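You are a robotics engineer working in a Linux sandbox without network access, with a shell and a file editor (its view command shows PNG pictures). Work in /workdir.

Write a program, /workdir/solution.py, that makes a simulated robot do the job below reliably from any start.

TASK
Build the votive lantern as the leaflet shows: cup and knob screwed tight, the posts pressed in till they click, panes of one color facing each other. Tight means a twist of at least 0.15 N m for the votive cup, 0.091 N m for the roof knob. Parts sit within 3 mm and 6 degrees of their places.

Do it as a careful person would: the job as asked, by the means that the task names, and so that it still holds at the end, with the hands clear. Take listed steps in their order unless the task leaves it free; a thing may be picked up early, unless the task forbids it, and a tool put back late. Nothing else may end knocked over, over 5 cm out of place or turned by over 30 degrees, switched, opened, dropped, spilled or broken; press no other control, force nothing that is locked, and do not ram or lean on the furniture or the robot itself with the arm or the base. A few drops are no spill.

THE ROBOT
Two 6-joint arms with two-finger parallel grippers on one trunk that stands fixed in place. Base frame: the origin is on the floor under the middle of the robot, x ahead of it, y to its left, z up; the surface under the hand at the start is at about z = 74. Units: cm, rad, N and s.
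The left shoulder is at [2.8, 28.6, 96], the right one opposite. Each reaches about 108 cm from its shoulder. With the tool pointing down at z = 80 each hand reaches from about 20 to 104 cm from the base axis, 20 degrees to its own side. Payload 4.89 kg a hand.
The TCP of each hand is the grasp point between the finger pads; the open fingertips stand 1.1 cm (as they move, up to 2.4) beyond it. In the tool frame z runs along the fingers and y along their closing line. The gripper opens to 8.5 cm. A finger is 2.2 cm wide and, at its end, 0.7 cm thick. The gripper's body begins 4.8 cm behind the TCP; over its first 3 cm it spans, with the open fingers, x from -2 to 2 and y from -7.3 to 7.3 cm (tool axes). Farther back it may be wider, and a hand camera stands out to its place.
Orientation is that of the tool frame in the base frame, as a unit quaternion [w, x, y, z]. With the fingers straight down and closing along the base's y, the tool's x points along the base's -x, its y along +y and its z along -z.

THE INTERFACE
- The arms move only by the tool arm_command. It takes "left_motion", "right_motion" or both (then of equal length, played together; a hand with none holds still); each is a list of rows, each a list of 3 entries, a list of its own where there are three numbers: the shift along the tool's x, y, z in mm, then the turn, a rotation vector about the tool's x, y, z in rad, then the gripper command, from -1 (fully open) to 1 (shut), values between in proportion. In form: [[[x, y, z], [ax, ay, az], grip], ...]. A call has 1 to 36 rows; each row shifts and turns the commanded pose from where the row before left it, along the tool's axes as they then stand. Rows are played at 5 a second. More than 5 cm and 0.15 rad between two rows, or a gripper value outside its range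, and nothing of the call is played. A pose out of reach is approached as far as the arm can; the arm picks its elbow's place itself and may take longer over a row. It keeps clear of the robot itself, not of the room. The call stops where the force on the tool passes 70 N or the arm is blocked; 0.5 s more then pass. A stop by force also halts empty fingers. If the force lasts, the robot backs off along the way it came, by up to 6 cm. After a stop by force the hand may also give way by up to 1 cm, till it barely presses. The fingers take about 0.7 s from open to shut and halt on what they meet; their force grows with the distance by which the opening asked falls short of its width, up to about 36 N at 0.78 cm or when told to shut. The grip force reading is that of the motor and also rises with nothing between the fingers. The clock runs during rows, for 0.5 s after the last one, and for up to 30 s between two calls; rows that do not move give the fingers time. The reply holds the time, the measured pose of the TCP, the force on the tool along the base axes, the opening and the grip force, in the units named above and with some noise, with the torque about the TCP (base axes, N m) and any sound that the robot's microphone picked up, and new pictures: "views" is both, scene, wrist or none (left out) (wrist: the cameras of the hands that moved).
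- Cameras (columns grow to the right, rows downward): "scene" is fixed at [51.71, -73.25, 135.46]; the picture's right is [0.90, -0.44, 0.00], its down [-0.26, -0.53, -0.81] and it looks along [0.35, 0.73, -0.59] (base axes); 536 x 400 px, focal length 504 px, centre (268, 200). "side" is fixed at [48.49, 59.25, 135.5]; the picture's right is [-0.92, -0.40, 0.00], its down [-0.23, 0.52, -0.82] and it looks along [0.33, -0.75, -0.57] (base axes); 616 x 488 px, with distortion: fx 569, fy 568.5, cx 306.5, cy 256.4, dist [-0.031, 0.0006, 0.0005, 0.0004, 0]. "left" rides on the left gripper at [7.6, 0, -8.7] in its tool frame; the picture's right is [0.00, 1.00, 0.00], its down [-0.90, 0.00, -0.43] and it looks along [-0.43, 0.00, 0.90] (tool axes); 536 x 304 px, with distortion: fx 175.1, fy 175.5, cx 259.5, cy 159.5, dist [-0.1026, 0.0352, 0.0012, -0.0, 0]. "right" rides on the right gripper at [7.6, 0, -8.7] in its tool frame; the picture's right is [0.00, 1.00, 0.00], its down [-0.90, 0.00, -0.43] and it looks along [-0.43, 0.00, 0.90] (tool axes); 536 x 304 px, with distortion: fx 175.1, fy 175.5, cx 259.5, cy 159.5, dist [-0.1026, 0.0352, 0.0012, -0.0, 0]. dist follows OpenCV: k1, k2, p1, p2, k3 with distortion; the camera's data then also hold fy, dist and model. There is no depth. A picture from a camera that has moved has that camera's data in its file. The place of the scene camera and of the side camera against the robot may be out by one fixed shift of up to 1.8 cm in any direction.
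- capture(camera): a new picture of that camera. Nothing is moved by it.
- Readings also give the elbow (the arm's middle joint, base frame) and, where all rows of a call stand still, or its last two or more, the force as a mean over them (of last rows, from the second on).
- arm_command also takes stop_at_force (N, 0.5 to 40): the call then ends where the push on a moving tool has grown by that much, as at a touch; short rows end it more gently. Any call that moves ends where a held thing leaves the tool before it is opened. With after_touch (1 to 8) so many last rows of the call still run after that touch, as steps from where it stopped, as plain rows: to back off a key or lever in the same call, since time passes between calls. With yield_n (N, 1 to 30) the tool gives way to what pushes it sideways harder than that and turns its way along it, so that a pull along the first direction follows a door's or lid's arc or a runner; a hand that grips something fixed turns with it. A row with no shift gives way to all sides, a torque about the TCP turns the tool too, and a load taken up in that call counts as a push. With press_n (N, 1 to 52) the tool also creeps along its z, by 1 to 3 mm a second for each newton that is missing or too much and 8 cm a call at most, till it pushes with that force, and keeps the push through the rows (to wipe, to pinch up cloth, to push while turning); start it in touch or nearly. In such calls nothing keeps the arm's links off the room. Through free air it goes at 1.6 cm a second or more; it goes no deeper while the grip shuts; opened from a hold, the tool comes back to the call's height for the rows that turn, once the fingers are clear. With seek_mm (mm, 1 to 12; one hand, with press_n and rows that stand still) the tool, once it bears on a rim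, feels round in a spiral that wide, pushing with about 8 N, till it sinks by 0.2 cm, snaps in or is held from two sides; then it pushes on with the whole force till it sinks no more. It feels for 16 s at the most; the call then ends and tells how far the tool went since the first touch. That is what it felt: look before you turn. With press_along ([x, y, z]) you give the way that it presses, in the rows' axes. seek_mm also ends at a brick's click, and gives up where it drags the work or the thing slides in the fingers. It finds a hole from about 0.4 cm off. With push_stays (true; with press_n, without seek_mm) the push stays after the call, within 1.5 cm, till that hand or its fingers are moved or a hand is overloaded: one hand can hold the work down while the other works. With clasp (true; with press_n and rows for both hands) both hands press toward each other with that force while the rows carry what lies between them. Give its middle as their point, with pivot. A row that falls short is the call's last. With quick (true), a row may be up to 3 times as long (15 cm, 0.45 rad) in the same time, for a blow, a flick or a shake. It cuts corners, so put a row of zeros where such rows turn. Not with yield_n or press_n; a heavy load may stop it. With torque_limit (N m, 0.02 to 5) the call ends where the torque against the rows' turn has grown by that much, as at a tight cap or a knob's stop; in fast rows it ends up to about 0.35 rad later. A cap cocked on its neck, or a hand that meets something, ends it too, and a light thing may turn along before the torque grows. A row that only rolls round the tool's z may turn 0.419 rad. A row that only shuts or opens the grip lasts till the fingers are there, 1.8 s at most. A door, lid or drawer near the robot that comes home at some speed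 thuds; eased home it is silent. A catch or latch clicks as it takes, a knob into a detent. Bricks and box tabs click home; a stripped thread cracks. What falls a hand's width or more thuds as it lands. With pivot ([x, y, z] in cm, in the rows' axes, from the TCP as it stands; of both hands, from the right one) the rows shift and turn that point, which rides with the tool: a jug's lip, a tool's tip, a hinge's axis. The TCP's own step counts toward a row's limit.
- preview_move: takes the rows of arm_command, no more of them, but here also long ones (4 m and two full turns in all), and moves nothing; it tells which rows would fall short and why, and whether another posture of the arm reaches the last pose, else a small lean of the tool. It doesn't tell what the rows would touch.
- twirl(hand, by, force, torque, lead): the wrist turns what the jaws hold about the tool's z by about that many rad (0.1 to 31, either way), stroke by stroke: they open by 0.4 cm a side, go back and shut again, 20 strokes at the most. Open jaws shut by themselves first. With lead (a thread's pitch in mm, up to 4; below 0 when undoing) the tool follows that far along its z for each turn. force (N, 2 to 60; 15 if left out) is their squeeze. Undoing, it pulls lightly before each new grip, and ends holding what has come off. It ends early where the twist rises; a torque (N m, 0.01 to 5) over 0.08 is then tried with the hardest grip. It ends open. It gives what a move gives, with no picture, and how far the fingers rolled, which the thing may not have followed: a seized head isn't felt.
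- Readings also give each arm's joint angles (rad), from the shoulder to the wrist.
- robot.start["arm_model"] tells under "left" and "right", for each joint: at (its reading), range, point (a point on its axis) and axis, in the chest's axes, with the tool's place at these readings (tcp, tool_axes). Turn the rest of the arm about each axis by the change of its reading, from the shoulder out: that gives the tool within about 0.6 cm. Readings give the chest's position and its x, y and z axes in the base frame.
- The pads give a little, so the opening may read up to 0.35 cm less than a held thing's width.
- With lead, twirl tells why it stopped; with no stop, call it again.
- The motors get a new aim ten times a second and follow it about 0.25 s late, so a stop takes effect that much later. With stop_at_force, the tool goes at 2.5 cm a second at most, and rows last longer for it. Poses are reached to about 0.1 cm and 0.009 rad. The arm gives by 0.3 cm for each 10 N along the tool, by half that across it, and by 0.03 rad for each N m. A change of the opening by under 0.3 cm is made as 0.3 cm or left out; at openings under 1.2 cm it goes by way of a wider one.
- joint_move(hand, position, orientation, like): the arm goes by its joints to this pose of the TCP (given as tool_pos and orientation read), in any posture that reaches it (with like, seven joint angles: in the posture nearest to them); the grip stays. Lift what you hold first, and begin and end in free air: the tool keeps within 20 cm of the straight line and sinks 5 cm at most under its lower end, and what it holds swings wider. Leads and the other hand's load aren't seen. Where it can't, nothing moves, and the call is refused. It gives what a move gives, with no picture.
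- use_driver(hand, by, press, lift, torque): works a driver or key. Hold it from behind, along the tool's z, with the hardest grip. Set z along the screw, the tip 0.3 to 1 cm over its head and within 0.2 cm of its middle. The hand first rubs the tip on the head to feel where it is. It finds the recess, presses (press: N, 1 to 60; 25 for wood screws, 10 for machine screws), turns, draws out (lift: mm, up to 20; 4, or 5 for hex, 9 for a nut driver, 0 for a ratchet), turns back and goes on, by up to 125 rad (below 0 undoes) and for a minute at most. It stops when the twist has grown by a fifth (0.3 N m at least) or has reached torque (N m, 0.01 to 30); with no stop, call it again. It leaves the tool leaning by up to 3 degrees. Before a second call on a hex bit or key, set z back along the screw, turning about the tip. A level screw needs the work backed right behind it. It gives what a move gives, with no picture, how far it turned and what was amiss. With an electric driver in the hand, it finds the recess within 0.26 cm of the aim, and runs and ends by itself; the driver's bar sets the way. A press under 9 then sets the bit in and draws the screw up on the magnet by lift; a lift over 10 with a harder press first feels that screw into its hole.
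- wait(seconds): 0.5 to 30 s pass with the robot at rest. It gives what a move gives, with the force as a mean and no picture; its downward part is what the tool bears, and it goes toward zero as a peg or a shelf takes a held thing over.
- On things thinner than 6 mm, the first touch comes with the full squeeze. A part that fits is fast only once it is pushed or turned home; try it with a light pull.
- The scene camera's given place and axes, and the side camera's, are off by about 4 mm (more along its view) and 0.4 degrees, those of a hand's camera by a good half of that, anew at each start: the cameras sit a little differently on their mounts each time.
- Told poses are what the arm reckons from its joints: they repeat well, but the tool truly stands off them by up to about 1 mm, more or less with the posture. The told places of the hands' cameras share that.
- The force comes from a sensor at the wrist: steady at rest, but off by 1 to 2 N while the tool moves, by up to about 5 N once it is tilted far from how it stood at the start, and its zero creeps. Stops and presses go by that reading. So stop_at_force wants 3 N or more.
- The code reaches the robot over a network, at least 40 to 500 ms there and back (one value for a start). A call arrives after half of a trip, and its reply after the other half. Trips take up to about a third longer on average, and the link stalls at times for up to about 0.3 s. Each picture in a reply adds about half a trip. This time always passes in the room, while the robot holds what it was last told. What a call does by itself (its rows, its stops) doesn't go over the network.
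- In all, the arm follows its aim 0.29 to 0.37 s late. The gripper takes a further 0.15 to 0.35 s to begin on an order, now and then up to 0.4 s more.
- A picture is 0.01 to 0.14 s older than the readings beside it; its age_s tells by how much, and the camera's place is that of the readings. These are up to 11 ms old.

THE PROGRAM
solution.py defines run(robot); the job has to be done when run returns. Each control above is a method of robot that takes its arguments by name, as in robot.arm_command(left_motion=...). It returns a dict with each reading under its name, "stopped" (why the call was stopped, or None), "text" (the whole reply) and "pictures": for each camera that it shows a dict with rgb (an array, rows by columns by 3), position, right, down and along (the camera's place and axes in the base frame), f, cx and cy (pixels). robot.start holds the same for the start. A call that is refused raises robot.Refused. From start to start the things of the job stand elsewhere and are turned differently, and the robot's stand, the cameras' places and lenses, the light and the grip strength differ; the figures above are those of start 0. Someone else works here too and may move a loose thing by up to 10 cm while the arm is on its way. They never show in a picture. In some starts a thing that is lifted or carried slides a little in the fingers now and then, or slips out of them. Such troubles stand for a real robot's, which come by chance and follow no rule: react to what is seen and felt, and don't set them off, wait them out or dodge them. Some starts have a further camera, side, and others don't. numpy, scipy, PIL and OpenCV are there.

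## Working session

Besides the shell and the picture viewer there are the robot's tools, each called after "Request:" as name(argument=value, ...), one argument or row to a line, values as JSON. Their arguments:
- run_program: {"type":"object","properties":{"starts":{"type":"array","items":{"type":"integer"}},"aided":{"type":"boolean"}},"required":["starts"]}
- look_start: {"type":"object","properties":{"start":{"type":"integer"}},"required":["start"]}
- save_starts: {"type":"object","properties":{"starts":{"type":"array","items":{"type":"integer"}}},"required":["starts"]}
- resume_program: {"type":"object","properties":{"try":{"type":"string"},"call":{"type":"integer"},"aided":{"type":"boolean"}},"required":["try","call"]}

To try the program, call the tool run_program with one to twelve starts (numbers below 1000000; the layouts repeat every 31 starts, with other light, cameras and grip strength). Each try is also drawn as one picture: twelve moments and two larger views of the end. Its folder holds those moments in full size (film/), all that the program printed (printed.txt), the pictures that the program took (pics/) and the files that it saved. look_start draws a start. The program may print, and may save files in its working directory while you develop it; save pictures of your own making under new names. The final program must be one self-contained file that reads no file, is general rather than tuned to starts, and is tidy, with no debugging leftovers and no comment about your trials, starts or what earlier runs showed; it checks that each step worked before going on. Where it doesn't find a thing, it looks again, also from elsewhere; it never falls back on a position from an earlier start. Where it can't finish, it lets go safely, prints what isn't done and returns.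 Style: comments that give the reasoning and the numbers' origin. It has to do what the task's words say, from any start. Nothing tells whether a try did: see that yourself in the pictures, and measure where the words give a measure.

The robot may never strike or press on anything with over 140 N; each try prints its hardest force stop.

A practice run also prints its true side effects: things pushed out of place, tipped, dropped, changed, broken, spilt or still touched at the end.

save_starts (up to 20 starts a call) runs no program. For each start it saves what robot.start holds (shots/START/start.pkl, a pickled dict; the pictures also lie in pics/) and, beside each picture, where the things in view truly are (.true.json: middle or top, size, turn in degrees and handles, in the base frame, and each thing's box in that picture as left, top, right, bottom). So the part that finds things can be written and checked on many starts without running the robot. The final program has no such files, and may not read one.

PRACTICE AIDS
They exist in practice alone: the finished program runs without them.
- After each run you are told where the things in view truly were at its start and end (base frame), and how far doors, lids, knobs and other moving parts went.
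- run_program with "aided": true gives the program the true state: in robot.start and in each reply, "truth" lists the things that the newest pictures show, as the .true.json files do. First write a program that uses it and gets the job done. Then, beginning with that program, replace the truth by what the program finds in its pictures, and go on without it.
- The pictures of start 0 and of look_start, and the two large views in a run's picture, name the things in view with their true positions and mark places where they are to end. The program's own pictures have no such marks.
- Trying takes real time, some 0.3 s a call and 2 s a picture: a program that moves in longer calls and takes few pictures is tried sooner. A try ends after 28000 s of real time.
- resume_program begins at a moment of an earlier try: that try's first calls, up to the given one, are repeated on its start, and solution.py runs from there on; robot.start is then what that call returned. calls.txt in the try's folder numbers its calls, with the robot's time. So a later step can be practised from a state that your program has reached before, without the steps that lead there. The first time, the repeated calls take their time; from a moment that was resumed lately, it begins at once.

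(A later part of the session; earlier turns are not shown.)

```bash
cd /workdir; ls; wc -l dev/src/*; cat dev/build.sh; cat dev/src/00_head.py dev/src/10_geom.py dev/src/20_shapes.py
```

```text
__pycache__
dev
pics
runs
shots
solution.py
start0
tmp
   32 dev/src/00_head.py
   57 dev/src/10_geom.py
  204 dev/src/20_shapes.py
  336 dev/src/30_vision.py
  169 dev/src/40_arm.py
   94 dev/src/50_plan.py
  280 dev/src/60_scene.py
  379 dev/src/70_handle.py
  170 dev/src/80_job.py
 1721 total
#!/bin/sh
# build.sh [final | "dict(cup=0.5)"]
cd /workdir; cat dev/src/*.py > solution.py
if [ "$1" != final ]; then [ -n "$1" ] && echo "DROPS=$1" >> solution.py; cat dev/rec.py >> solution.py; fi
python3 -m py_compile solution.py && wc -l solution.py
"""Builds the votive lantern of the leaflet with a two-armed robot.

The parts are found in the hand cameras' pictures by their colour and placed
exactly by fitting their outlines. Each is picked with whichever hand and lean
reaches both it and its seat, measured again in the fingers over the seat, and
lowered by touch. Every step is checked before the next one begins.

Units are cm, rad and N. A pose is a 4 x 4 matrix in the robot's base frame.
"""
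import collections
import functools
import itertools
import math

import cv2
import numpy as np
from numpy.linalg import inv as inverse
from scipy.ndimage import map_coordinates
from scipy.spatial import ConvexHull
from scipy.spatial.distance import cdist
from scipy.spatial.transform import Rotation

TABLE = 74.0                      # height of the work top, as the task gives it
SIDE = {"left": 1, "right": -1}   # sign of y on each hand's own side
UP = np.array([0.0, 0.0, 1.0])
QUARTER = math.pi / 2


class Trouble(Exception):
    """A step did not go as it should; the text says what was seen or felt."""


# ---------------------------------------------------------------- geometry

def turn(vector):
    """The matrix of a rotation vector."""
    return Rotation.from_rotvec(vector).as_matrix()


def rotvec(matrix):
    """The rotation vector of a matrix, or of a pose's rotation."""
    return Rotation.from_matrix(matrix[:3, :3]).as_rotvec()


def pose(place=(0, 0, 0), axes=None, yaw=0.0):
    """A pose at a place, with the given axes or else turned about z by yaw."""
    out = np.eye(4)
    out[:3, :3] = turn(UP * yaw) if axes is None else axes
    out[:3, 3] = place
    return out


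def shifted(at, by):
    """A pose shifted along the base axes."""
    return pose(at[:3, 3] + by, at[:3, :3])


def carry(at, points):
    """Points given in a pose's own frame, in the frame outside it."""
    return np.asarray(points, float) @ at[:3, :3].T + at[:3, 3]


def unit(vectors):
    return vectors / (np.linalg.norm(vectors, axis=-1, keepdims=True) + 1e-12)


def wrap(angle, period=2 * math.pi):
    return (angle + period / 2) % period - period / 2


def yaw_of(at):
    return math.atan2(at[1, 0] - at[0, 1], at[0, 0] + at[1, 1])


def lean_of(at):
    """The angle between a pose's z and the vertical."""
    return math.acos(np.clip(at[2, 2], -1, 1))


def apart(one, other):
    """The distance between the places of two poses."""
    return float(np.linalg.norm(one[:3, 3] - other[:3, 3]))


def tool_axes(yaw, lean=0.0):
    """Fingers down, the camera toward -x at yaw 0; a lean tips them toward +x."""
    return turn(UP * yaw) @ turn([0, math.pi - lean, 0])


# ------------------------------------------------------------------ shapes

class Solid:
    """A convex body of one colour: its planes, and points along its edges."""

    def __init__(self, colour, corners):
        self.colour = colour
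        self.corners = np.asarray(corners, float)
        hull = ConvexHull(self.corners)
        self.planes = np.unique(hull.equations.round(5), axis=0)
        self.hull = hull

    def edges(self):
        """Rows, 3 mm apart, of point, direction, the two faces' normals and their creases."""
        hull = self.hull
        for one, neighbours in enumerate(hull.neighbors):
            for corner, other in enumerate(neighbours):
                first, second = hull.equations[[one, other], :3]
                if other > one and first @ second < 0.9999:
                    a, b = self.corners[np.delete(hull.simplices[one], corner)]
                    count = max(1, round(np.linalg.norm(b - a) / 0.3))
                    for share in (np.arange(count) + 0.5) / count:
                        point = a + share * (b - a)
                        yield (point, unit(b - a), first, second,
                               self.crease(point, first, second), self.crease(point, second, first))

    def crease(self, point, face, other):
        """The sharp edge across a face from a point on its border, or else that point."""
        way = unit(face * (face @ other) - other)
        slope = self.planes[:, :3] @ way
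        far = np.where(slope > 1e-3, -(self.planes @ [*point, 1]) / np.maximum(slope, 1e-3), np.inf)
        return point + way * far.min() * (self.planes[far.argmin(), :3] @ face < 0.7)


class Shape:
    """A body made of convex solids, with its origin in the middle of its foot."""

    def __init__(self, *solids):
        self.solids = solids
        self.colour = solids[0].colour
        self.corners = np.vstack([solid.corners for solid in solids])
        self.low, self.high = self.corners.min(0), self.corners.max(0)
        self.middle = (self.low + self.high) / 2
        self.radius = np.linalg.norm(self.corners - self.middle, axis=1).max()
        self.planes = np.vstack([solid.planes for solid in solids])
        self.firsts = np.cumsum([0] + [len(solid.planes) for solid in solids[:-1]])

    def distance(self, points):
        """How far points are outside (below 0: inside); never overestimated."""
        over = points @ self.planes[:, :3].T + self.planes[:, 3]
        return np.maximum.reduceat(over, self.firsts, axis=1).min(axis=1)

    def cast(self, origin, rays):
        """For each ray, how far it goes to the body, and which solid it meets."""
        room = -(self.planes[:, :3] @ origin + self.planes[:, 3])
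        slope = rays @ self.planes[:, :3].T
        along = room / np.where(np.abs(slope) < 1e-9, 1e-9, slope)
        enter = np.maximum.reduceat(np.where(slope < 0, along, 0), self.firsts, axis=1)
        leave = np.minimum.reduceat(np.where(slope < 0, np.inf, along), self.firsts, axis=1)
        enter[(enter >= leave) | (enter <= 0)] = np.inf   # a camera sees out of its own case
        return enter.min(axis=1), enter.argmin(axis=1)

    def edges(self):
        """Edge points as Solid.edges gives them, and the solid that owns each."""
        rows = [list(solid.edges()) for solid in self.solids]
        owner = np.repeat(np.arange(len(rows)), [len(part) for part in rows])
        return np.array(sum(rows, [])), owner

    def skin(self):
        """Points at most about 6 mm apart all over the surface."""
        step = max(0.6, self.radius / 25)
        axes = [np.linspace(a, b, math.ceil((b - a) / step) + 1)
                for a, b in zip(self.low, self.high)]
        grid = np.stack(np.meshgrid(*axes), -1).reshape(-1, 3)
        depth = self.distance(grid)
        return np.vstack([grid[(depth < 0.01) & (depth > -step)], self.corners])


def block(colour, *rings, at=(0, 0)):
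    """A solid through rectangles, each (z, half width) or (z, half x, half y)."""
    return Solid(colour, [(at[0] + i * ring[1], at[1] + j * ring[-1], ring[0])
                          for ring in rings for i in (-1, 1) for j in (-1, 1)])


def lathed(colour, *rings, sides=24):
    """A round solid through circles, each (z, radius)."""
    angles = np.arange(sides) * 2 * math.pi / sides
    return Solid(colour, [(radius * math.cos(a), radius * math.sin(a), z)
                          for z, radius in rings for a in angles])


def cuboid(colour, xs, ys, zs):
    return Solid(colour, list(itertools.product(xs, ys, zs)))


# The sizes below were measured on the parts, in close pictures and by touch.
PITCH = 4.3   # posts, sockets and panes stand this far from the lantern's axis
CORNERS = [(PITCH, PITCH), (-PITCH, PITCH), (-PITCH, -PITCH), (PITCH, -PITCH)]
POST_ROW = (-7.5, -2.5, 2.5, 7.5)   # places along the post holder
PANE_ROW = (-6.6, -2.2, 2.2, 6.6)   # places along the pane rack
SLOT_FLOOR = 0.6                    # height at which both hold their parts
SHOULDER = 10.9                     # a post's length without its pin

BASE = Shape(block("stone", (0, 5.9), (3.0, 5.9)),
             lathed("brass", (3.0, 0.3), (4.0, 0.3), sides=8),
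             *[block("hole", (3.0, 0.82), (3.01, 0.82), at=at) for at in CORNERS])
CUP = Shape(lathed("brass", (1.45, 2.26), (3.4, 2.26)), lathed("brass", (0, 1.0), (1.45, 1.0)))
CANDLE = Shape(lathed("wax", (0, 1.8), (4.05, 1.9)))
POST = Shape(block("black", (0, 0.6), (0.3, 0.77), (10.6, 0.77), (SHOULDER, 0.6)),
             lathed("black", (SHOULDER, 0.3), (11.4, 0.3), (11.9, 0.08), sides=8))
ORANGE_PANE = Shape(block("orange", (0, 3.85, 0.15), (9.5, 3.85, 0.15)))
GREEN_PANE = Shape(block("green", (0, 3.85, 0.15), (9.5, 3.85, 0.15)))
FRAME = Shape(*[cuboid("walnut", (-5.6, 5.6), (3.5 * s, 5.6 * s), (0, 1.2)) for s in (-1, 1)],
              *[cuboid("walnut", (3.5 * s, 5.6 * s), (-5.6, 5.6), (0, 1.2)) for s in (-1, 1)],
              *[block("hole", (1.2, 0.35), (1.21, 0.35), at=at) for at in CORNERS])
ROOF = Shape(block("slate", (0.65, 5.4), (0.95, 5.4), (3.3, 2.0)),
             block("slate", (0, 3.4), (0.65, 3.4)),
             lathed("slate", (3.3, 1.7), (4.7, 1.7)),
             lathed("brass", (4.7, 0.3), (5.7, 0.3), sides=8))
KNOB = Shape(lathed("brass", (0, 1.28), (1.35, 1.28), (1.7, 1.0), (1.95, 0.6), (2.05, 0.2), sides=16))
POST_HOLDER = Shape(block("beech", (0, 10.0, 2.8), (2.4, 10.0, 2.8)))
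PANE_RACK = Shape(block("beech", (0, 5.0, 8.5), (2.2, 5.0, 8.5)))
# The leaflet leans back from its origin; from above, its foot shows as a pale strip.
LEAFLET = Shape(Solid("paper", [(x, y + back, z) for x in (-21, 21) for back in (0, 0.4)
                                for y, z in ((0, 0), (11.7, 26.5))]))
LEAFLET_FOOT = Shape(cuboid("paper", (-21, 21), (0.2, 1.2), (0, 0.4)))


def fingertip(opening):
    """How far the fingertips stand beyond the TCP: the links swing on an arc."""
    return 2.4 - 1.3 * (min(opening, 8.5) / 8.5) ** 2.6


@functools.lru_cache(maxsize=None)
def hand_shape(opening):
    """The gripper in its tool frame, from the task's figures and from pictures."""
    half, tip = opening / 2, fingertip(opening)
    elbow = 6.4 + 0.9 * opening / 8.5

    def link(side, width, *outline):
        return Solid("hand", [(x, side * y, z) for x in (-width, width) for y, z in outline])

    solids = [cuboid("hand", (-2, 2), (-3.8, 3.8), (-9, -5.4)),
              lathed("hand", (-15, 4.0), (-8, 4.0), sides=8),
              cuboid("hand", (3, 10), (-2.2, 2.2), (-12.5, -7.0)),     # camera
              cuboid("hand", (-5.5, -3), (-1.5, 1.5), (-12.5, -7.5))]  # plug
    for side in (-1, 1):
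        solids += [
            link(side, 1.1, (half, tip), (half + 0.7, tip), (half + 1.4, tip - 0.7),
                 (half + 1.4, tip - 5.5), (half, tip - 5.5)),
            link(side, 1.5, (half + 0.6, tip - 3.8), (half + 2.9, tip - 3.8),
                 (elbow, -7.0), (elbow, -9.3), (half + 0.6, tip - 6.0)),
            link(side, 2.0, (half, tip - 4.0), (half + 1.4, tip - 4.0), (2.4, -8), (0.4, -8))]
    return Shape(*solids)


class Thing:
    """A shape, where it is believed to be, and the things that it carries."""

    def __init__(self, name, shape, at=None):
        self.name, self.shape = name, shape
        self.at = pose() if at is None else at
        self.carrier, self.riders = None, []

    def middle(self):
        return carry(self.at, self.shape.middle)

    def group(self):
        """The thing and all that rides on it."""
        return [self] + [thing for rider in self.riders for thing in rider.group()]

    def move(self, at):
        """Believe the thing to be at this pose, with its riders as they rode."""
        change = at @ inverse(self.at)
        for thing in self.group():
            thing.at = change @ thing.at

    def ride_on(self, carrier):
        if self.carrier:
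            self.carrier.riders.remove(self)
        self.carrier = carrier
        if carrier:
            carrier.riders.append(self)


def cast(things, origin, rays):
    """For each ray, how far it goes to the first of the things, and the colour there."""
    reach = np.full(len(rays), np.inf)
    colour = np.full(len(rays), "table", dtype="U8")
    for thing in things:
        toward = thing.middle() - origin
        near = np.flatnonzero(
            toward @ toward - np.maximum(rays @ toward, 0) ** 2 < thing.shape.radius ** 2)
        if len(near):
            far, solid = thing.shape.cast(carry(inverse(thing.at), origin),
                                          rays[near] @ thing.at[:3, :3])
            first = far < reach[near]
            reach[near[first]] = far[first]
            colour[near[first]] = np.array([s.colour for s in thing.shape.solids])[solid[first]]
    return reach, colour
```

```bash
cd /workdir; cat dev/src/30_vision.py
```

```text
# ------------------------------------------------------------------ vision

WORK_AREA = np.array([[44.0, -52.0], [112.0, 48.0]])   # the top, as far as the arms reach
WOOD = np.array([150.0, 126.0, 88.0])                  # the top's colour in a balanced picture


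def above(value, limit, soft):
    """A soft test of value > limit, from 0 to 1."""
    return np.clip((value - limit) / (2 * soft) + 0.5, 0, 1)


def likeness(colour, rgb):
    """How much balanced pixels look like a material, from 0 to 1.

    Log ratios of the channels hardly change with shading. The limits lie between
    the values sampled from each material; the top itself has a yellow of 0.2 to 0.5
    and lies on the line on which ruddy is 0.
    """
    logs = np.log(rgb + 8)
    light = logs[..., 0] - math.log(WOOD[0] + 8)
    red, yellow = logs[..., 0] - logs[..., 1], logs[..., 1] - logs[..., 2]
    ruddy = red - 0.07 - 0.29 * yellow
    if colour in ("stone", "paper", "slate"):
        grey = above(0.19, yellow, 0.04) * above(0.12, np.abs(red), 0.03)
        return grey * (above(-0.15, light, 0.15) if colour == "slate" else above(light, -0.3, 0.15))
    tests = {
        "hole": [(-0.35, light, 0.25)],
        "black": [(-0.85, light, 0.3), (0.65, yellow, 0.15), (ruddy, -0.2, 0.06)],
        "brass": [(yellow, 0.55, 0.12), (0.13, ruddy, 0.05), (ruddy, -0.16, 0.04)],
        "orange": [(ruddy, 0.15, 0.05), (yellow, 0.45 * red + 0.1, 0.12)],
        "green": [(-0.13, ruddy, 0.06), (yellow, 0.25, 0.1)],
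        "wax": [(red - yellow, 0.2, 0.1)],
        "walnut": [(ruddy, 0.04, 0.025), (0.3, ruddy, 0.06), (0.5, yellow, 0.15)],
        "beech": [(ruddy, 0.035, 0.02), (0.2, ruddy, 0.04), (yellow, 0.2, 0.06),
                  (0.9, yellow, 0.1), (light, -1.0, 0.2)]}
    return np.prod([above(*test) for test in tests[colour]], axis=0)


def sample(image, pixels):
    """An image's values at an array of (column, row) places; 0 outside it."""
    pixels = pixels.astype(np.float32)
    return cv2.remap(image, pixels[..., 0], pixels[..., 1], cv2.INTER_LINEAR)


class Camera:
    """What has been learnt about one hand's camera."""

    def __init__(self):
        self.mount = np.eye(4)   # its true pose in the frame of its told pose
        self.wood = WOOD         # how the table looked in its last picture


class View:
    """One picture of a hand camera, balanced on the colour of the table."""

    def __init__(self, picture, camera, hand, things):
        axes = np.array([picture[key] for key in ("right", "down", "along")]).T
        self.told = pose(picture["position"], Rotation.from_matrix(axes).as_matrix())
        self.camera, self.hand = camera, hand
        self.lens = np.array([[picture["f"], 0, picture["cx"]],
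                              [0, picture.get("fy", picture["f"]), picture["cy"]], [0, 0, 1]])
        self.dist = np.array(picture.get("dist", [0.0] * 5), float)
        raw = np.asarray(picture["rgb"], np.float32)
        self.size = np.array(raw.shape[1::-1])

        # Every fourth pixel tells well enough where the hand, the known things and the bare top are.
        rows, columns = np.mgrid[2:raw.shape[0]:4, 2:raw.shape[1]:4]
        rays = self.rays(np.c_[columns.ravel(), rows.ravel()])
        origin = self.at[:3, 3]
        depth, colour = cast(things + [hand], origin, rays)
        self.expected = colour.reshape(rows.shape)
        self.depth = cv2.resize(np.minimum(depth, 999).reshape(rows.shape).astype(np.float32),
                                tuple(self.size), interpolation=cv2.INTER_NEAREST)
        spots = (origin + rays * (TABLE - origin[2]) / np.minimum(rays[:, 2:], -1e-3))[:, :2]
        bare = ((colour == "table") & (spots > WORK_AREA[0] + 8).all(1)
                & (spots < WORK_AREA[1] - 10).all(1))
        wood = cv2.blur(raw, (3, 3))[rows, columns].reshape(-1, 3)[bare]
        wood = wood[(wood[:, 0] > 1.3 * wood[:, 2]) & (wood[:, 0] < 1.5 * wood[:, 1])]
        if len(wood) > 200:
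            camera.wood = np.median(wood, axis=0)
        self.rgb = raw * (WOOD / camera.wood).astype(np.float32)
        self.looks = {}

    @property
    def at(self):
        return self.told @ self.camera.mount

    def look(self, colour):
        """The picture as likeness to one material."""
        if colour not in self.looks:
            smooth = cv2.GaussianBlur(self.rgb, (0, 0), 0.7)
            self.looks[colour] = likeness(colour, smooth).astype(np.float32)
        return self.looks[colour]

    def telling(self, colour):
        """1 where a material would be news.

        That leaves out the hand, known things made of it, and the leaflet with its drawings.
        """
        taken = cv2.dilate(np.isin(self.expected, ("hand", "paper", colour)).astype(np.uint8), None)
        return 1 - cv2.resize(taken, tuple(self.size)).astype(np.float32)

    def rays(self, pixels):
        flat = cv2.undistortPoints(np.asarray(pixels, float).reshape(-1, 1, 2), self.lens, self.dist)
        return unit(np.c_[flat[:, 0], np.ones(len(flat))]) @ self.at[:3, :3].T

    def project(self, points):
        """The pixels of points; those behind the camera land outside the picture."""
        local = carry(inverse(self.at), points)
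        x, y = np.clip(local[:, :2] / np.maximum(local[:, 2:], 1e-3), -3, 3).T
        k1, k2, p1, p2, k3 = self.dist
        square = x * x + y * y
        capped = np.minimum(square, 4)   # the lens model only holds inside the picture
        gain = 1 + capped * (k1 + capped * (k2 + capped * k3))
        bent = np.c_[x * gain + 2 * p1 * x * y + p2 * (square + 2 * x * x),
                     y * gain + 2 * p2 * x * y + p1 * (square + 2 * y * y)]
        return bent * self.lens.diagonal()[:2] + self.lens[:2, 2]


class Sweep:
    """Finds things in a patch of the top by the colours seen at each place and height."""

    CELL = 0.5

    def __init__(self, views, patch):
        self.views = views
        self.xs, self.ys = [np.arange(low, high, self.CELL) for low, high in patch.T]
        self.layers, self.masks = {}, {}

    def layer(self, colour, height):
        """Likeness to a material over the patch at one height, averaged over the views."""
        if colour not in self.masks:
            self.masks[colour] = [view.telling(colour) for view in self.views]
        if (colour, height) not in self.layers:
            points = np.stack(np.meshgrid(self.xs, self.ys, height, indexing="ij"), -1)[:, :, 0]
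            total = weight = 0
            for view, mask in zip(self.views, self.masks[colour]):
                pixels = view.project(points.reshape(-1, 3)).reshape(len(self.xs), -1, 2)
                in_sight = np.linalg.norm(points - view.at[:3, 3], axis=2) < sample(view.depth, pixels) + 1
                seen = sample(mask, pixels) * in_sight
                total, weight = total + seen * sample(view.look(colour), pixels), weight + seen
            self.layers[colour, height] = total / np.maximum(weight, min(2, len(self.views)))
        return self.layers[colour, height]

    def match(self, thing, at):
        """For each place of a thing that stands as in at: its colours inside less those around."""
        change = at @ inverse(thing.at)
        bodies = [(part.shape, change @ part.at) for part in thing.group()]
        span = max(np.abs(carry(place, shape.corners)[:, :2]).max() for shape, place in bodies)
        count = math.ceil((span + 1.6) / self.CELL)
        cells = np.arange(-count, count + 1) * self.CELL
        score = 0
        colours = {shape.colour for shape, _ in bodies}
        for colour in colours:
            own = [(shape, place) for shape, place in bodies if shape.colour == colour]
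            tops = np.concatenate([carry(place, shape.corners)[:, 2] for shape, place in own])
            heights = np.unique(np.round(
                2 * (tops.min() + np.ptp(tops) * np.array([0.2, 0.5, 0.85]))) / 2)
            points = np.stack(np.meshgrid(cells, cells, heights, indexing="ij"), -1)
            gap = np.min([shape.distance(carry(inverse(place), points.reshape(-1, 3)))
                          for shape, place in own], axis=0).reshape(points.shape[:3])
            inside = gap < 0.2
            around = (gap < 1.6) & (gap.min(axis=2, keepdims=True) > 0.6)
            kernel = inside / max(inside.sum(), 1) - around / max(around.sum(), 1)
            for k, height in enumerate(heights):
                score = score + cv2.filter2D(self.layer(colour, height), -1, kernel[..., k],
                                             borderType=cv2.BORDER_REPLICATE)
        return score / len(colours)

    def guesses(self, thing, stances, most=3):
        """The best few places of a thing as (score, pose); stances are poses at x = y = 0."""
        scores = np.array([self.match(thing, stance) for stance in stances])
        best, found = scores.max(axis=0), []
        for _ in range(most):
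            i, j = np.unravel_index(best.argmax(), best.shape)
            stance = stances[scores[:, i, j].argmax()]
            found.append((float(best[i, j]), shifted(stance, [self.xs[i], self.ys[j], 0])))
            best[max(i - 5, 0):i + 6, max(j - 5, 0):j + 6] = -1
        return found

    def tumbled(self, shape, most=2):
        """The best few poses of a shape that may lie in any way, as (score, pose).

        Random poses are scored by the colour inside less that around, and the best are
        varied ever more finely.
        """
        volume = np.stack([self.layer(shape.colour, TABLE + k * self.CELL) for k in range(40)], -1) ** 2
        corner = np.array([self.xs[0], self.ys[0], TABLE])
        cells = np.indices(volume.shape).reshape(3, -1).T * self.CELL + corner
        random = np.random.default_rng(0)
        points = random.uniform(shape.low - 1.5, shape.high + 1.5, (4000, 3))
        gap = shape.distance(points)
        points = np.vstack([points[gap < 0][:60], points[(gap > 0.7) & (gap < 1.5)][:60]]) - shape.middle
        weights = np.repeat([1 / 60, -0.5 / 60], 60)
        found = []
        for _ in range(most):
            chance = volume.ravel().astype(float) ** 2 + 1e-12
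            places = cells[random.choice(len(cells), 4000, p=chance / chance.sum())]
            turns = Rotation.from_quat(random.normal(size=(4000, 4))).as_matrix()
            for spread in np.geomspace(1, 0.08, 16):
                spots = (places[:, None] + points @ turns.transpose(0, 2, 1) - corner) / self.CELL
                scores = weights @ map_coordinates(volume, spots.T, order=1)
                best = np.argsort(-scores)[:100]
                winner = scores[best[0]], pose(places[best[0]], turns[best[0]]) @ pose(-shape.middle)
                parents = np.repeat(best, 12)
                change = random.normal(size=(1200, 6)) * spread * (np.arange(1200) % 12 > 0)[:, None]
                places, turns = places[parents] + 0.7 * change[:, :3], turn(0.3 * change[:, 3:]) @ turns[parents]
            found.append(winner)
            near = np.linalg.norm(cells - carry(winner[1], shape.middle), axis=1) < shape.radius + 1
            volume[near.reshape(volume.shape)] = 0
        return found


def outline(thing, view, others, reach):
    """Measures how far a thing's outline in a picture is from where its pose puts it.

    Only edges are used that are in plain sight and have another material behind them.
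    Gives the edge points, the gradient of each one's offset (px per cm), the offsets
    (px, nan where no fitting edge lies within reach cm), as three arrays.
    """
    origin = view.at[:3, 3]
    rows, owner = thing.shape.edges
    points = carry(thing.at, rows[:, 0])
    along, first, second = (rows[:, k] @ thing.at[:3, :3].T for k in (1, 2, 3))
    sight = unit(points - origin)
    pixels = view.project(points)
    keep = (((first * sight).sum(1) * (second * sight).sum(1) < 0)
            & (pixels > 4).all(1) & (pixels < view.size - 5).all(1))
    if not keep.any():
        return np.zeros((0, 3)), np.zeros((0, 3)), np.zeros(0)
    creases = carry(thing.at, np.where((first * sight).sum(1, keepdims=True) < 0, rows[:, 4], rows[:, 5]))
    points, creases, along, sight, pixels = (a[keep] for a in (points, creases, along, sight, pixels))
    colour = np.array([solid.colour for solid in thing.shape.solids])[owner[keep]]

    slope = np.stack([view.project(points + 0.01 * axis) - pixels for axis in np.eye(3)], -1) / 0.01
    tangent = unit(np.einsum("nij,nj->ni", slope, along))
    normal = tangent[:, ::-1] * [1, -1]
    gradient = np.einsum("ni,nij->nj", normal, slope)
    outward = np.sign((gradient * (first + second)[keep]).sum(1, keepdims=True))
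    normal, gradient = normal * outward, gradient * outward

    scene = others + [view.hand]
    depth = np.linalg.norm(points - origin, axis=1)
    before = cast(scene, origin, view.rays(pixels - 1.5 * normal))
    behind = cast(scene, origin, view.rays(pixels + 2.0 * normal))
    keep = ((cast(scene, origin, sight)[0] > depth - 0.05)
            & ((before[1] == colour) | (before[0] > depth - 0.3))
            & (behind[1] != colour) & (behind[1] != "hand") & (behind[0] > depth - 0.6))
    points, gradient, colour = points[keep], gradient[keep], colour[keep]
    if not keep.any():
        return points, gradient, np.zeros(0)

    # Across each edge, in half pixels: the edge is the sharpest change of colour
    # that has the thing's material on its inner side and something else outside.
    limit = np.clip(reach * np.linalg.norm(gradient, axis=1, keepdims=True), 2.0, 16)
    steps = np.arange(-2 * math.ceil(limit.max()) - 12, 2 * math.ceil(limit.max()) + 6) / 2
    lines = pixels[keep, None] + steps[:, None] * normal[keep, None]
    profile = np.sqrt(sum(sample(view.rgb, lines + side * tangent[keep, None])
                          for side in (-1, 0, 1)) / 3 + 20)
    change = np.linalg.norm(np.roll(profile, 1, 1) - np.roll(profile, -1, 1), axis=2)
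    alike = np.zeros(lines.shape[:2])
    for name in set(colour):
        alike[colour == name] = sample(view.look(name), lines[colour == name])
    # Glossy parts mirror their surroundings near the outline, so colour farther in counts too.
    inner = np.max([np.roll(alike, k, 1) * (1 - 0.05 * k) for k in (2, 4, 7, 10)], axis=0)
    contrast = inner - np.roll(alike, -4, 1)
    peak = (change >= np.roll(change, 1, 1)) & (change >= np.roll(change, -1, 1))
    merit = (peak * change * np.maximum(contrast, 0) * (np.abs(steps) < limit)
             * np.exp(-0.5 * (steps / limit) ** 2))
    best = np.clip(merit.argmax(axis=1), 1, len(steps) - 2)
    index = np.arange(len(best))
    low, top, high = (change[index, best + k] for k in (-1, 0, 1))
    offset = steps[best] + 0.25 * (high - low) / np.maximum(2 * top - low - high, 1e-6)
    found = (merit[index, best] > 0) & (contrast[index, best] > 0.15) & (top > 0.2)

    # A side face in the shade can merge with the ground, and then the edge found is the
    # crease above it. The nearer one is taken; where both are within reach, it counts less.
    crease = ((view.project(creases) - pixels) * normal).sum(1)[keep]
    offset -= crease * (np.abs(offset - crease) < np.abs(offset))
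    trust = np.where((np.abs(crease) > 1) & (np.abs(crease) < limit[:, 0]), 0.4, 1)
    return points, gradient * trust[:, None], np.where(found, offset * trust, np.nan)


def nudge(motion):
    """The pose of a small motion: a shift and a rotation vector."""
    return pose(motion[:3], turn(motion[3:]))


def fit(thing, views, scene, play, axes=np.eye(3), reaches=(1.2, 0.6, 0.3, 0.15), mount=None):
    """Moves a thing, riders and all, till its outline lies on the edges in the views.

    play says how far it may be from its present pose: three shifts and three turns
    about the given axes. With mount, the play of the views' camera, that is fitted too.
    Gives the share of the outline that was confirmed, and the number of points tried.
    """
    group = thing.group()
    scene = group + [other for other in scene if other not in group]
    spread = np.maximum(np.r_[play, np.zeros(6) if mount is None else mount], 1e-5)
    moved = np.zeros(12)
    for reach in reaches:
        pivot = pose(thing.middle(), axes)
        rows, offsets, scales = [], [], []
        for view, part in itertools.product(views, group):
            points, gradient, offset = outline(part, view, scene, reach)
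            rows.append(np.hstack([
                sign * vector @ frame[:3, :3] for sign, frame in ((1, pivot), (-1, view.at))
                for vector in (gradient, np.cross(points - frame[:3, 3], gradient))]))
            offsets.append(offset)
            scales.append(np.maximum(0.3 * reach * np.linalg.norm(gradient, axis=1), 0.5))
        rows, offsets, scales = np.vstack(rows), np.concatenate(offsets), np.concatenate(scales)
        tried, found = len(offsets), ~np.isnan(offsets)
        rows, offsets, scales = rows[found], offsets[found], scales[found]
        step = np.zeros(12)
        for widening in (4, 2, 1, 1, 1):
            # Cauchy weights; neighbouring points share their errors, so each counts as 1.5 px.
            weight = 1 / (1 + ((offsets - rows @ step) / (widening * scales)) ** 2) / 1.5 ** 2
            step = np.linalg.solve((rows.T * weight) @ rows + np.diag(spread ** -2.0),
                                   (rows.T * weight) @ offsets - moved / spread ** 2)
        moved += step
        thing.move(pivot @ nudge(step[:6]) @ inverse(pivot) @ thing.at)
        if mount is not None:
            views[0].camera.mount = views[0].camera.mount @ nudge(step[6:])
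    return (np.abs(offsets - rows @ step) < 1.2).sum() / max(tried, 1), tried


def fit_closely(thing, view, scene, play, reach, axes=np.eye(3)):
    """As fit, in one view. A wide search can catch a wrong edge, so a narrow one competes."""
    before, results = thing.at, []
    for reaches in ((0.3, 0.2, 0.15), (reach, reach / 2, 0.3, 0.2, 0.15)):
        thing.move(before)
        results.append((*fit(thing, [view], scene, play, axes, reaches), thing.at))
    share, tried, at = max(results, key=lambda result: result[0])
    thing.move(at)
    return share, tried
```

```bash
cd /workdir; cat dev/src/40_arm.py dev/src/50_plan.py
```

```text
# -------------------------------------------------------------------- arms

# Link lengths, worked out from the joint axes of robot.start["arm_model"].
UPPER_ARM, FOREARM, WRIST_OFFSET, WRIST_LINK, TOOL_LENGTH = 42.5, 39.2, 13.4, 10.0, 24.2
LINK_RADIUS = 5.8   # covers the housings of the wrist and forearm
ROLL_LIMIT = 2.98   # the last joint ends at 3.05 rad either way
LEAST_SPARE = 0.5   # reach kept in hand, since a straight elbow moves poorly
WIDE_OPEN = 8.5


def shoulder(side):
    return np.array([6.0, 42.0 * side, 96.0])


def posture(side, tool):
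    """For a tool pose: the reach to spare, the last joint's angle, points along the links."""
    fingers = tool[:3, 2]
    wrist = tool[:3, 3] - TOOL_LENGTH * fingers
    x, y, _ = wrist - shoulder(side)
    heading = math.atan2(y, x) + side * math.asin(min(WRIST_OFFSET / math.hypot(x, y), 1))
    across = np.array([-math.sin(heading), math.cos(heading), 0])
    axis = unit(np.cross(fingers, across))
    roll = math.atan2(axis @ tool[:3, 1], -axis @ tool[:3, 0])
    knuckle = wrist - WRIST_LINK * axis
    end = knuckle + side * WRIST_OFFSET * across
    span = np.linalg.norm(end - shoulder(side))
    back = (shoulder(side) - end) / span
    bend = math.acos(np.clip((FOREARM ** 2 + span ** 2 - UPPER_ARM ** 2) / (2 * FOREARM * span), -1, 1))
    forearm = back * math.cos(bend) + np.cross(across, back) * math.sin(bend)
    links = [wrist + 5 * fingers, wrist, wrist - 3 * fingers, (wrist + knuckle) / 2, knuckle,
             (knuckle + end) / 2] + [end + k * forearm for k in (0, 7, 14, 21, 28)]
    return UPPER_ARM + FOREARM - span, roll, np.array(links)


def within_reach(side, tool):
    """The pose, drawn in toward the shoulder if it lies beyond the arm's reach."""
    for _ in range(3):
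        lack = LEAST_SPARE - posture(side, tool)[0]
        if lack > 0:
            tool = shifted(tool, lack * unit((shoulder(side) - tool[:3, 3]) * [1, 1, 0]))
    return tool


def heading_to(side, point):
    """The bearing of a point from a shoulder."""
    x, y, _ = point - shoulder(side)
    return math.atan2(y, x)


def line(start, end, step=3.0, extra_turns=0):
    """Poses from start (left out) to end, spinning about the vertical on the way.

    They are at most step cm and 0.13 rad apart; a row may take 5 cm and 0.15 rad.
    """
    spin = yaw_of(end @ inverse(start))
    rest = rotvec(inverse(pose(yaw=spin) @ start) @ end)
    spin += 2 * math.pi * extra_turns
    count = max(1, math.ceil(apart(start, end) / step),
                math.ceil((abs(spin) + np.linalg.norm(rest)) / 0.13))
    return [pose(start[:3, 3] + share * (end - start)[:3, 3],
                 turn(UP * spin * share) @ start[:3, :3] @ turn(rest * share))
            for share in np.arange(1, count + 1) / count]


class Arm:
    """One arm. Rows add up on the commanded pose, so that is tracked here as the aim."""

    def __init__(self, robot, name):
        self.robot, self.name, self.side = robot, name, SIDE[name]
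        self.camera = Camera()
        self.reply = robot.start
        self.aim = self.tool
        self.asked = WIDE_OPEN          # the opening that the fingers are told
        self.held = self.in_hand = None  # a part, and its pose in the tool frame
        self.clicks = 0
        self.met_twist = False           # whether the last twirl ended at a rising twist

    def read(self, key):
        return self.reply[f"{self.name}_{key}"]

    @property
    def tool(self):
        w, x, y, z = self.read("orientation")
        return pose(self.read("tool_pos"), Rotation.from_quat([x, y, z, w]).as_matrix())

    @property
    def opening(self):
        return round(max(self.read("opening"), 0.0), 1)

    def take_in(self, reply):
        self.reply = reply
        self.clicks += "snap" in reply["text"]
        if self.held:
            self.held.at = self.tool @ self.in_hand

    def play(self, poses, **options):
        """Goes through the poses; gives the reason if that was cut short, else None."""
        grip = 1 - 2 * self.asked / WIDE_OPEN
        for first in range(0, len(poses), 36):
            start, rows = self.aim, []
            for aim in poses[first:first + 36]:
                change = inverse(self.aim) @ aim
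                rows.append([(10 * change[:3, 3]).tolist(), rotvec(change).tolist(), grip])
                self.aim = aim
            self.take_in(self.robot.arm_command(**{f"{self.name}_motion": rows}, **options))
            stopped = self.reply["stopped"]
            if self.held and ("left the tool" in (stopped or "")
                              or self.read("opening") < self.asked + 0.12):
                self.aim, self.held, part = self.tool, None, self.held
                raise Trouble(f"the {part.name} slipped out of the {self.name} hand")
            if stopped and "row's line" in stopped:
                way = unit((self.aim - start)[:3, 3])
                self.aim = shifted(self.aim, way * (way @ (self.tool - self.aim)[:3, 3]))
                return stopped
            if stopped or "out of reach" in self.reply["text"]:
                self.aim = self.tool
                return stopped or "a pose was out of reach"
        return None

    def follow(self, poses):
        """A move through free air."""
        stopped = self.play(poses)
        if stopped:
            raise Trouble(f"the {self.name} hand was stopped: {stopped}")
        # The aim is only known from rounded readings; at rest in the air it is
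        # drawn toward them, which keeps errors from adding up.
        error = inverse(self.aim) @ self.tool
        self.aim = self.aim @ nudge(0.3 * np.r_[error[:3, 3], rotvec(error)])

    def go(self, goal, step=3.0):
        self.follow(line(self.aim, goal, step))

    def rise(self, height):
        self.go(within_reach(self.side, shifted(self.aim, UP * height)), step=1.0)

    def feel(self, goal, force=4.0):
        """Creeps toward a pose; tells whether a touch ended that."""
        stopped = self.play(line(self.aim, goal, step=0.3), stop_at_force=force)
        if stopped and "row's line" not in stopped:
            raise Trouble(f"the {self.name} hand was stopped: {stopped}")
        return bool(stopped)

    def fingers(self, opening):
        if opening != self.asked:
            self.asked = opening
            self.play([self.aim])

    def twirl(self, angle):
        """Screws by up to an angle, or undoes; gives how many turns. Both threads have a 1 mm pitch."""
        # The threads run freely under 0.04 N m.
        limit = {"torque": 0.07} if angle > 0 else {}
        self.take_in(self.robot.twirl(hand=self.name, by=angle, force=20,
                                      lead=math.copysign(1.0, angle), **limit))
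        self.aim, self.asked = self.tool, self.opening
        self.met_twist = "twist" in (self.reply["stopped"] or "")
        return abs(self.reply["fingers rolled"]) / (2 * math.pi)

    def wrench(self):
        """The force and the torque on the tool at rest, as two rows."""
        self.play([self.aim] * 3)
        return np.array([self.read("contact_force"), self.read("ft_torque")])

    def look(self, things):
        """A picture of this hand's camera, taken once the arm has come to rest."""
        self.play([self.aim] * 2, views="wrist")
        hand = Thing("hand", hand_shape(self.opening), self.tool)
        return View(self.reply["pictures"][self.name], self.camera, hand, things)


# ---------------------------------------------------------------- planning

class Space:
    """The room for one arm's moves: things as points, the table, and the other arm."""

    def __init__(self, side, things, other_tool):
        self.side = side
        self.points = np.vstack([carry(thing.at, thing.shape.skin) for thing in things]
                                + [np.zeros((1, 3))])
        self.other = np.vstack([posture(-side, other_tool)[2],
                                carry(other_tool, [[0, 0, -4], [5, 0, -10], [0, 0, -12]])])

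    def gap(self, shape, at):
        """The least distance from a shape to the things."""
        near = self.points[np.abs(self.points - carry(at, shape.middle)).max(1) < shape.radius + 3]
        return shape.distance(carry(inverse(at), near)).min(initial=3.0)

    def clearance(self, tool, opening, loads=(), floor=0.0):
        """The least distance from hand, links and loads, each (shape, pose in hand), to anything.

        Fingertips work close over the table, so floor cm are added to the distance from it.
        """
        links = posture(self.side, tool)[2]
        bodies = [(hand_shape(opening), tool)] + [(shape, tool @ at) for shape, at in loads]
        gaps = [self.gap(shape, at) for shape, at in bodies]
        gaps += [carry(at, shape.corners)[:, 2].min() - TABLE + floor for shape, at in bodies]
        high = self.points[self.points[:, 2] > links[:, 2].min() - LINK_RADIUS - 3]
        gaps.append(cdist(links, high).min(initial=99) - LINK_RADIUS)
        gaps.append(links[:, 2].min() - TABLE - LINK_RADIUS)
        gaps.append(cdist(np.vstack([links, carry(tool, [[0, 0, -6]])]), self.other).min()
                    - 2 * LINK_RADIUS - 5)
        return min(gaps)

    def route(self, start, goal, opening, loads=()):
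        """Poses that lead from start to goal well clear of everything, as low as will do."""
        ends = [(end, self.clearance(end, opening, loads)) for end in (start, goal)]
        level = max(start[2, 3], goal[2, 3])
        near_robot = pose([58, 18 * self.side, 0], tool_axes(0))
        for margin, detour, rise in itertools.product(
                (1.5, 0.6, 0.2), ([], [near_robot]), (None, 0, 2, 4, 7, 10, 14, 19)):
            if rise is None:
                stops = [start, goal]
            else:
                stops = [start] + [shifted(at, UP * (level + rise - at[2, 3]))
                                   for at in [start] + detour + [goal]] + [goal]
            poses = self.join(stops)
            # The margin is kept, except near an end that has less.
            if poses and all(
                    self.clearance(at, opening, loads)
                    > min([margin] + [gap - 0.15 + 0.1 * margin * apart(at, end) for end, gap in ends])
                    for at in poses):
                return poses
        raise Trouble("no clear way to the next pose")

    def join(self, stops):
        """Poses through the stops, spinning the way round that the last joint allows."""
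        poses = []
        for start, end in zip(stops, stops[1:]):
            for extra_turns in (0, 1, -1):
                leg = [within_reach(self.side, at) for at in line(start, end, 2.5, extra_turns)]
                rolls = [posture(self.side, at)[1] for at in [start] + leg]
                if np.abs(np.diff(rolls)).max() < 1 and np.abs(rolls[1:]).max() < ROLL_LIMIT + 0.04:
                    break
            else:
                return None
            poses += leg
        return [at for start, end in zip([stops[0]] + poses, poses) for at in line(start, end, 3.5)]


def strain(side, tools):
    """A cost that grows as poses near the arm's limits; infinite beyond them."""
    cost = 0
    for tool in tools:
        spare, roll, _ = posture(side, tool)
        lean = math.pi - lean_of(tool)
        if spare < LEAST_SPARE or abs(roll) > ROLL_LIMIT or lean > 1.0:
            return math.inf
        cost = max(cost, 4 * lean ** 2 + 0.03 * roll ** 2 + 0.3 * max(2.5 - spare, 0))
    return cost


def pinch(point, closing, lean, width):
    """The tool pose that pinches a vertical line, its fingertips reaching down to a point.

    The fingers close along the given direction and lean about it. With a lean, the line
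    is kept near the tips' lower corner, so that the pads cover as much of it as they can.
    """
    ahead = unit(np.cross(closing, UP))
    axes = np.array([-ahead, closing, np.cross(closing, ahead)]).T @ turn([0, -lean, 0])
    aside = 0.9 * math.sin(lean)
    height = (1.1 - abs(aside)) * abs(math.sin(lean))
    return pose(point + UP * height - axes @ [aside, 0, fingertip(width)], axes)
```

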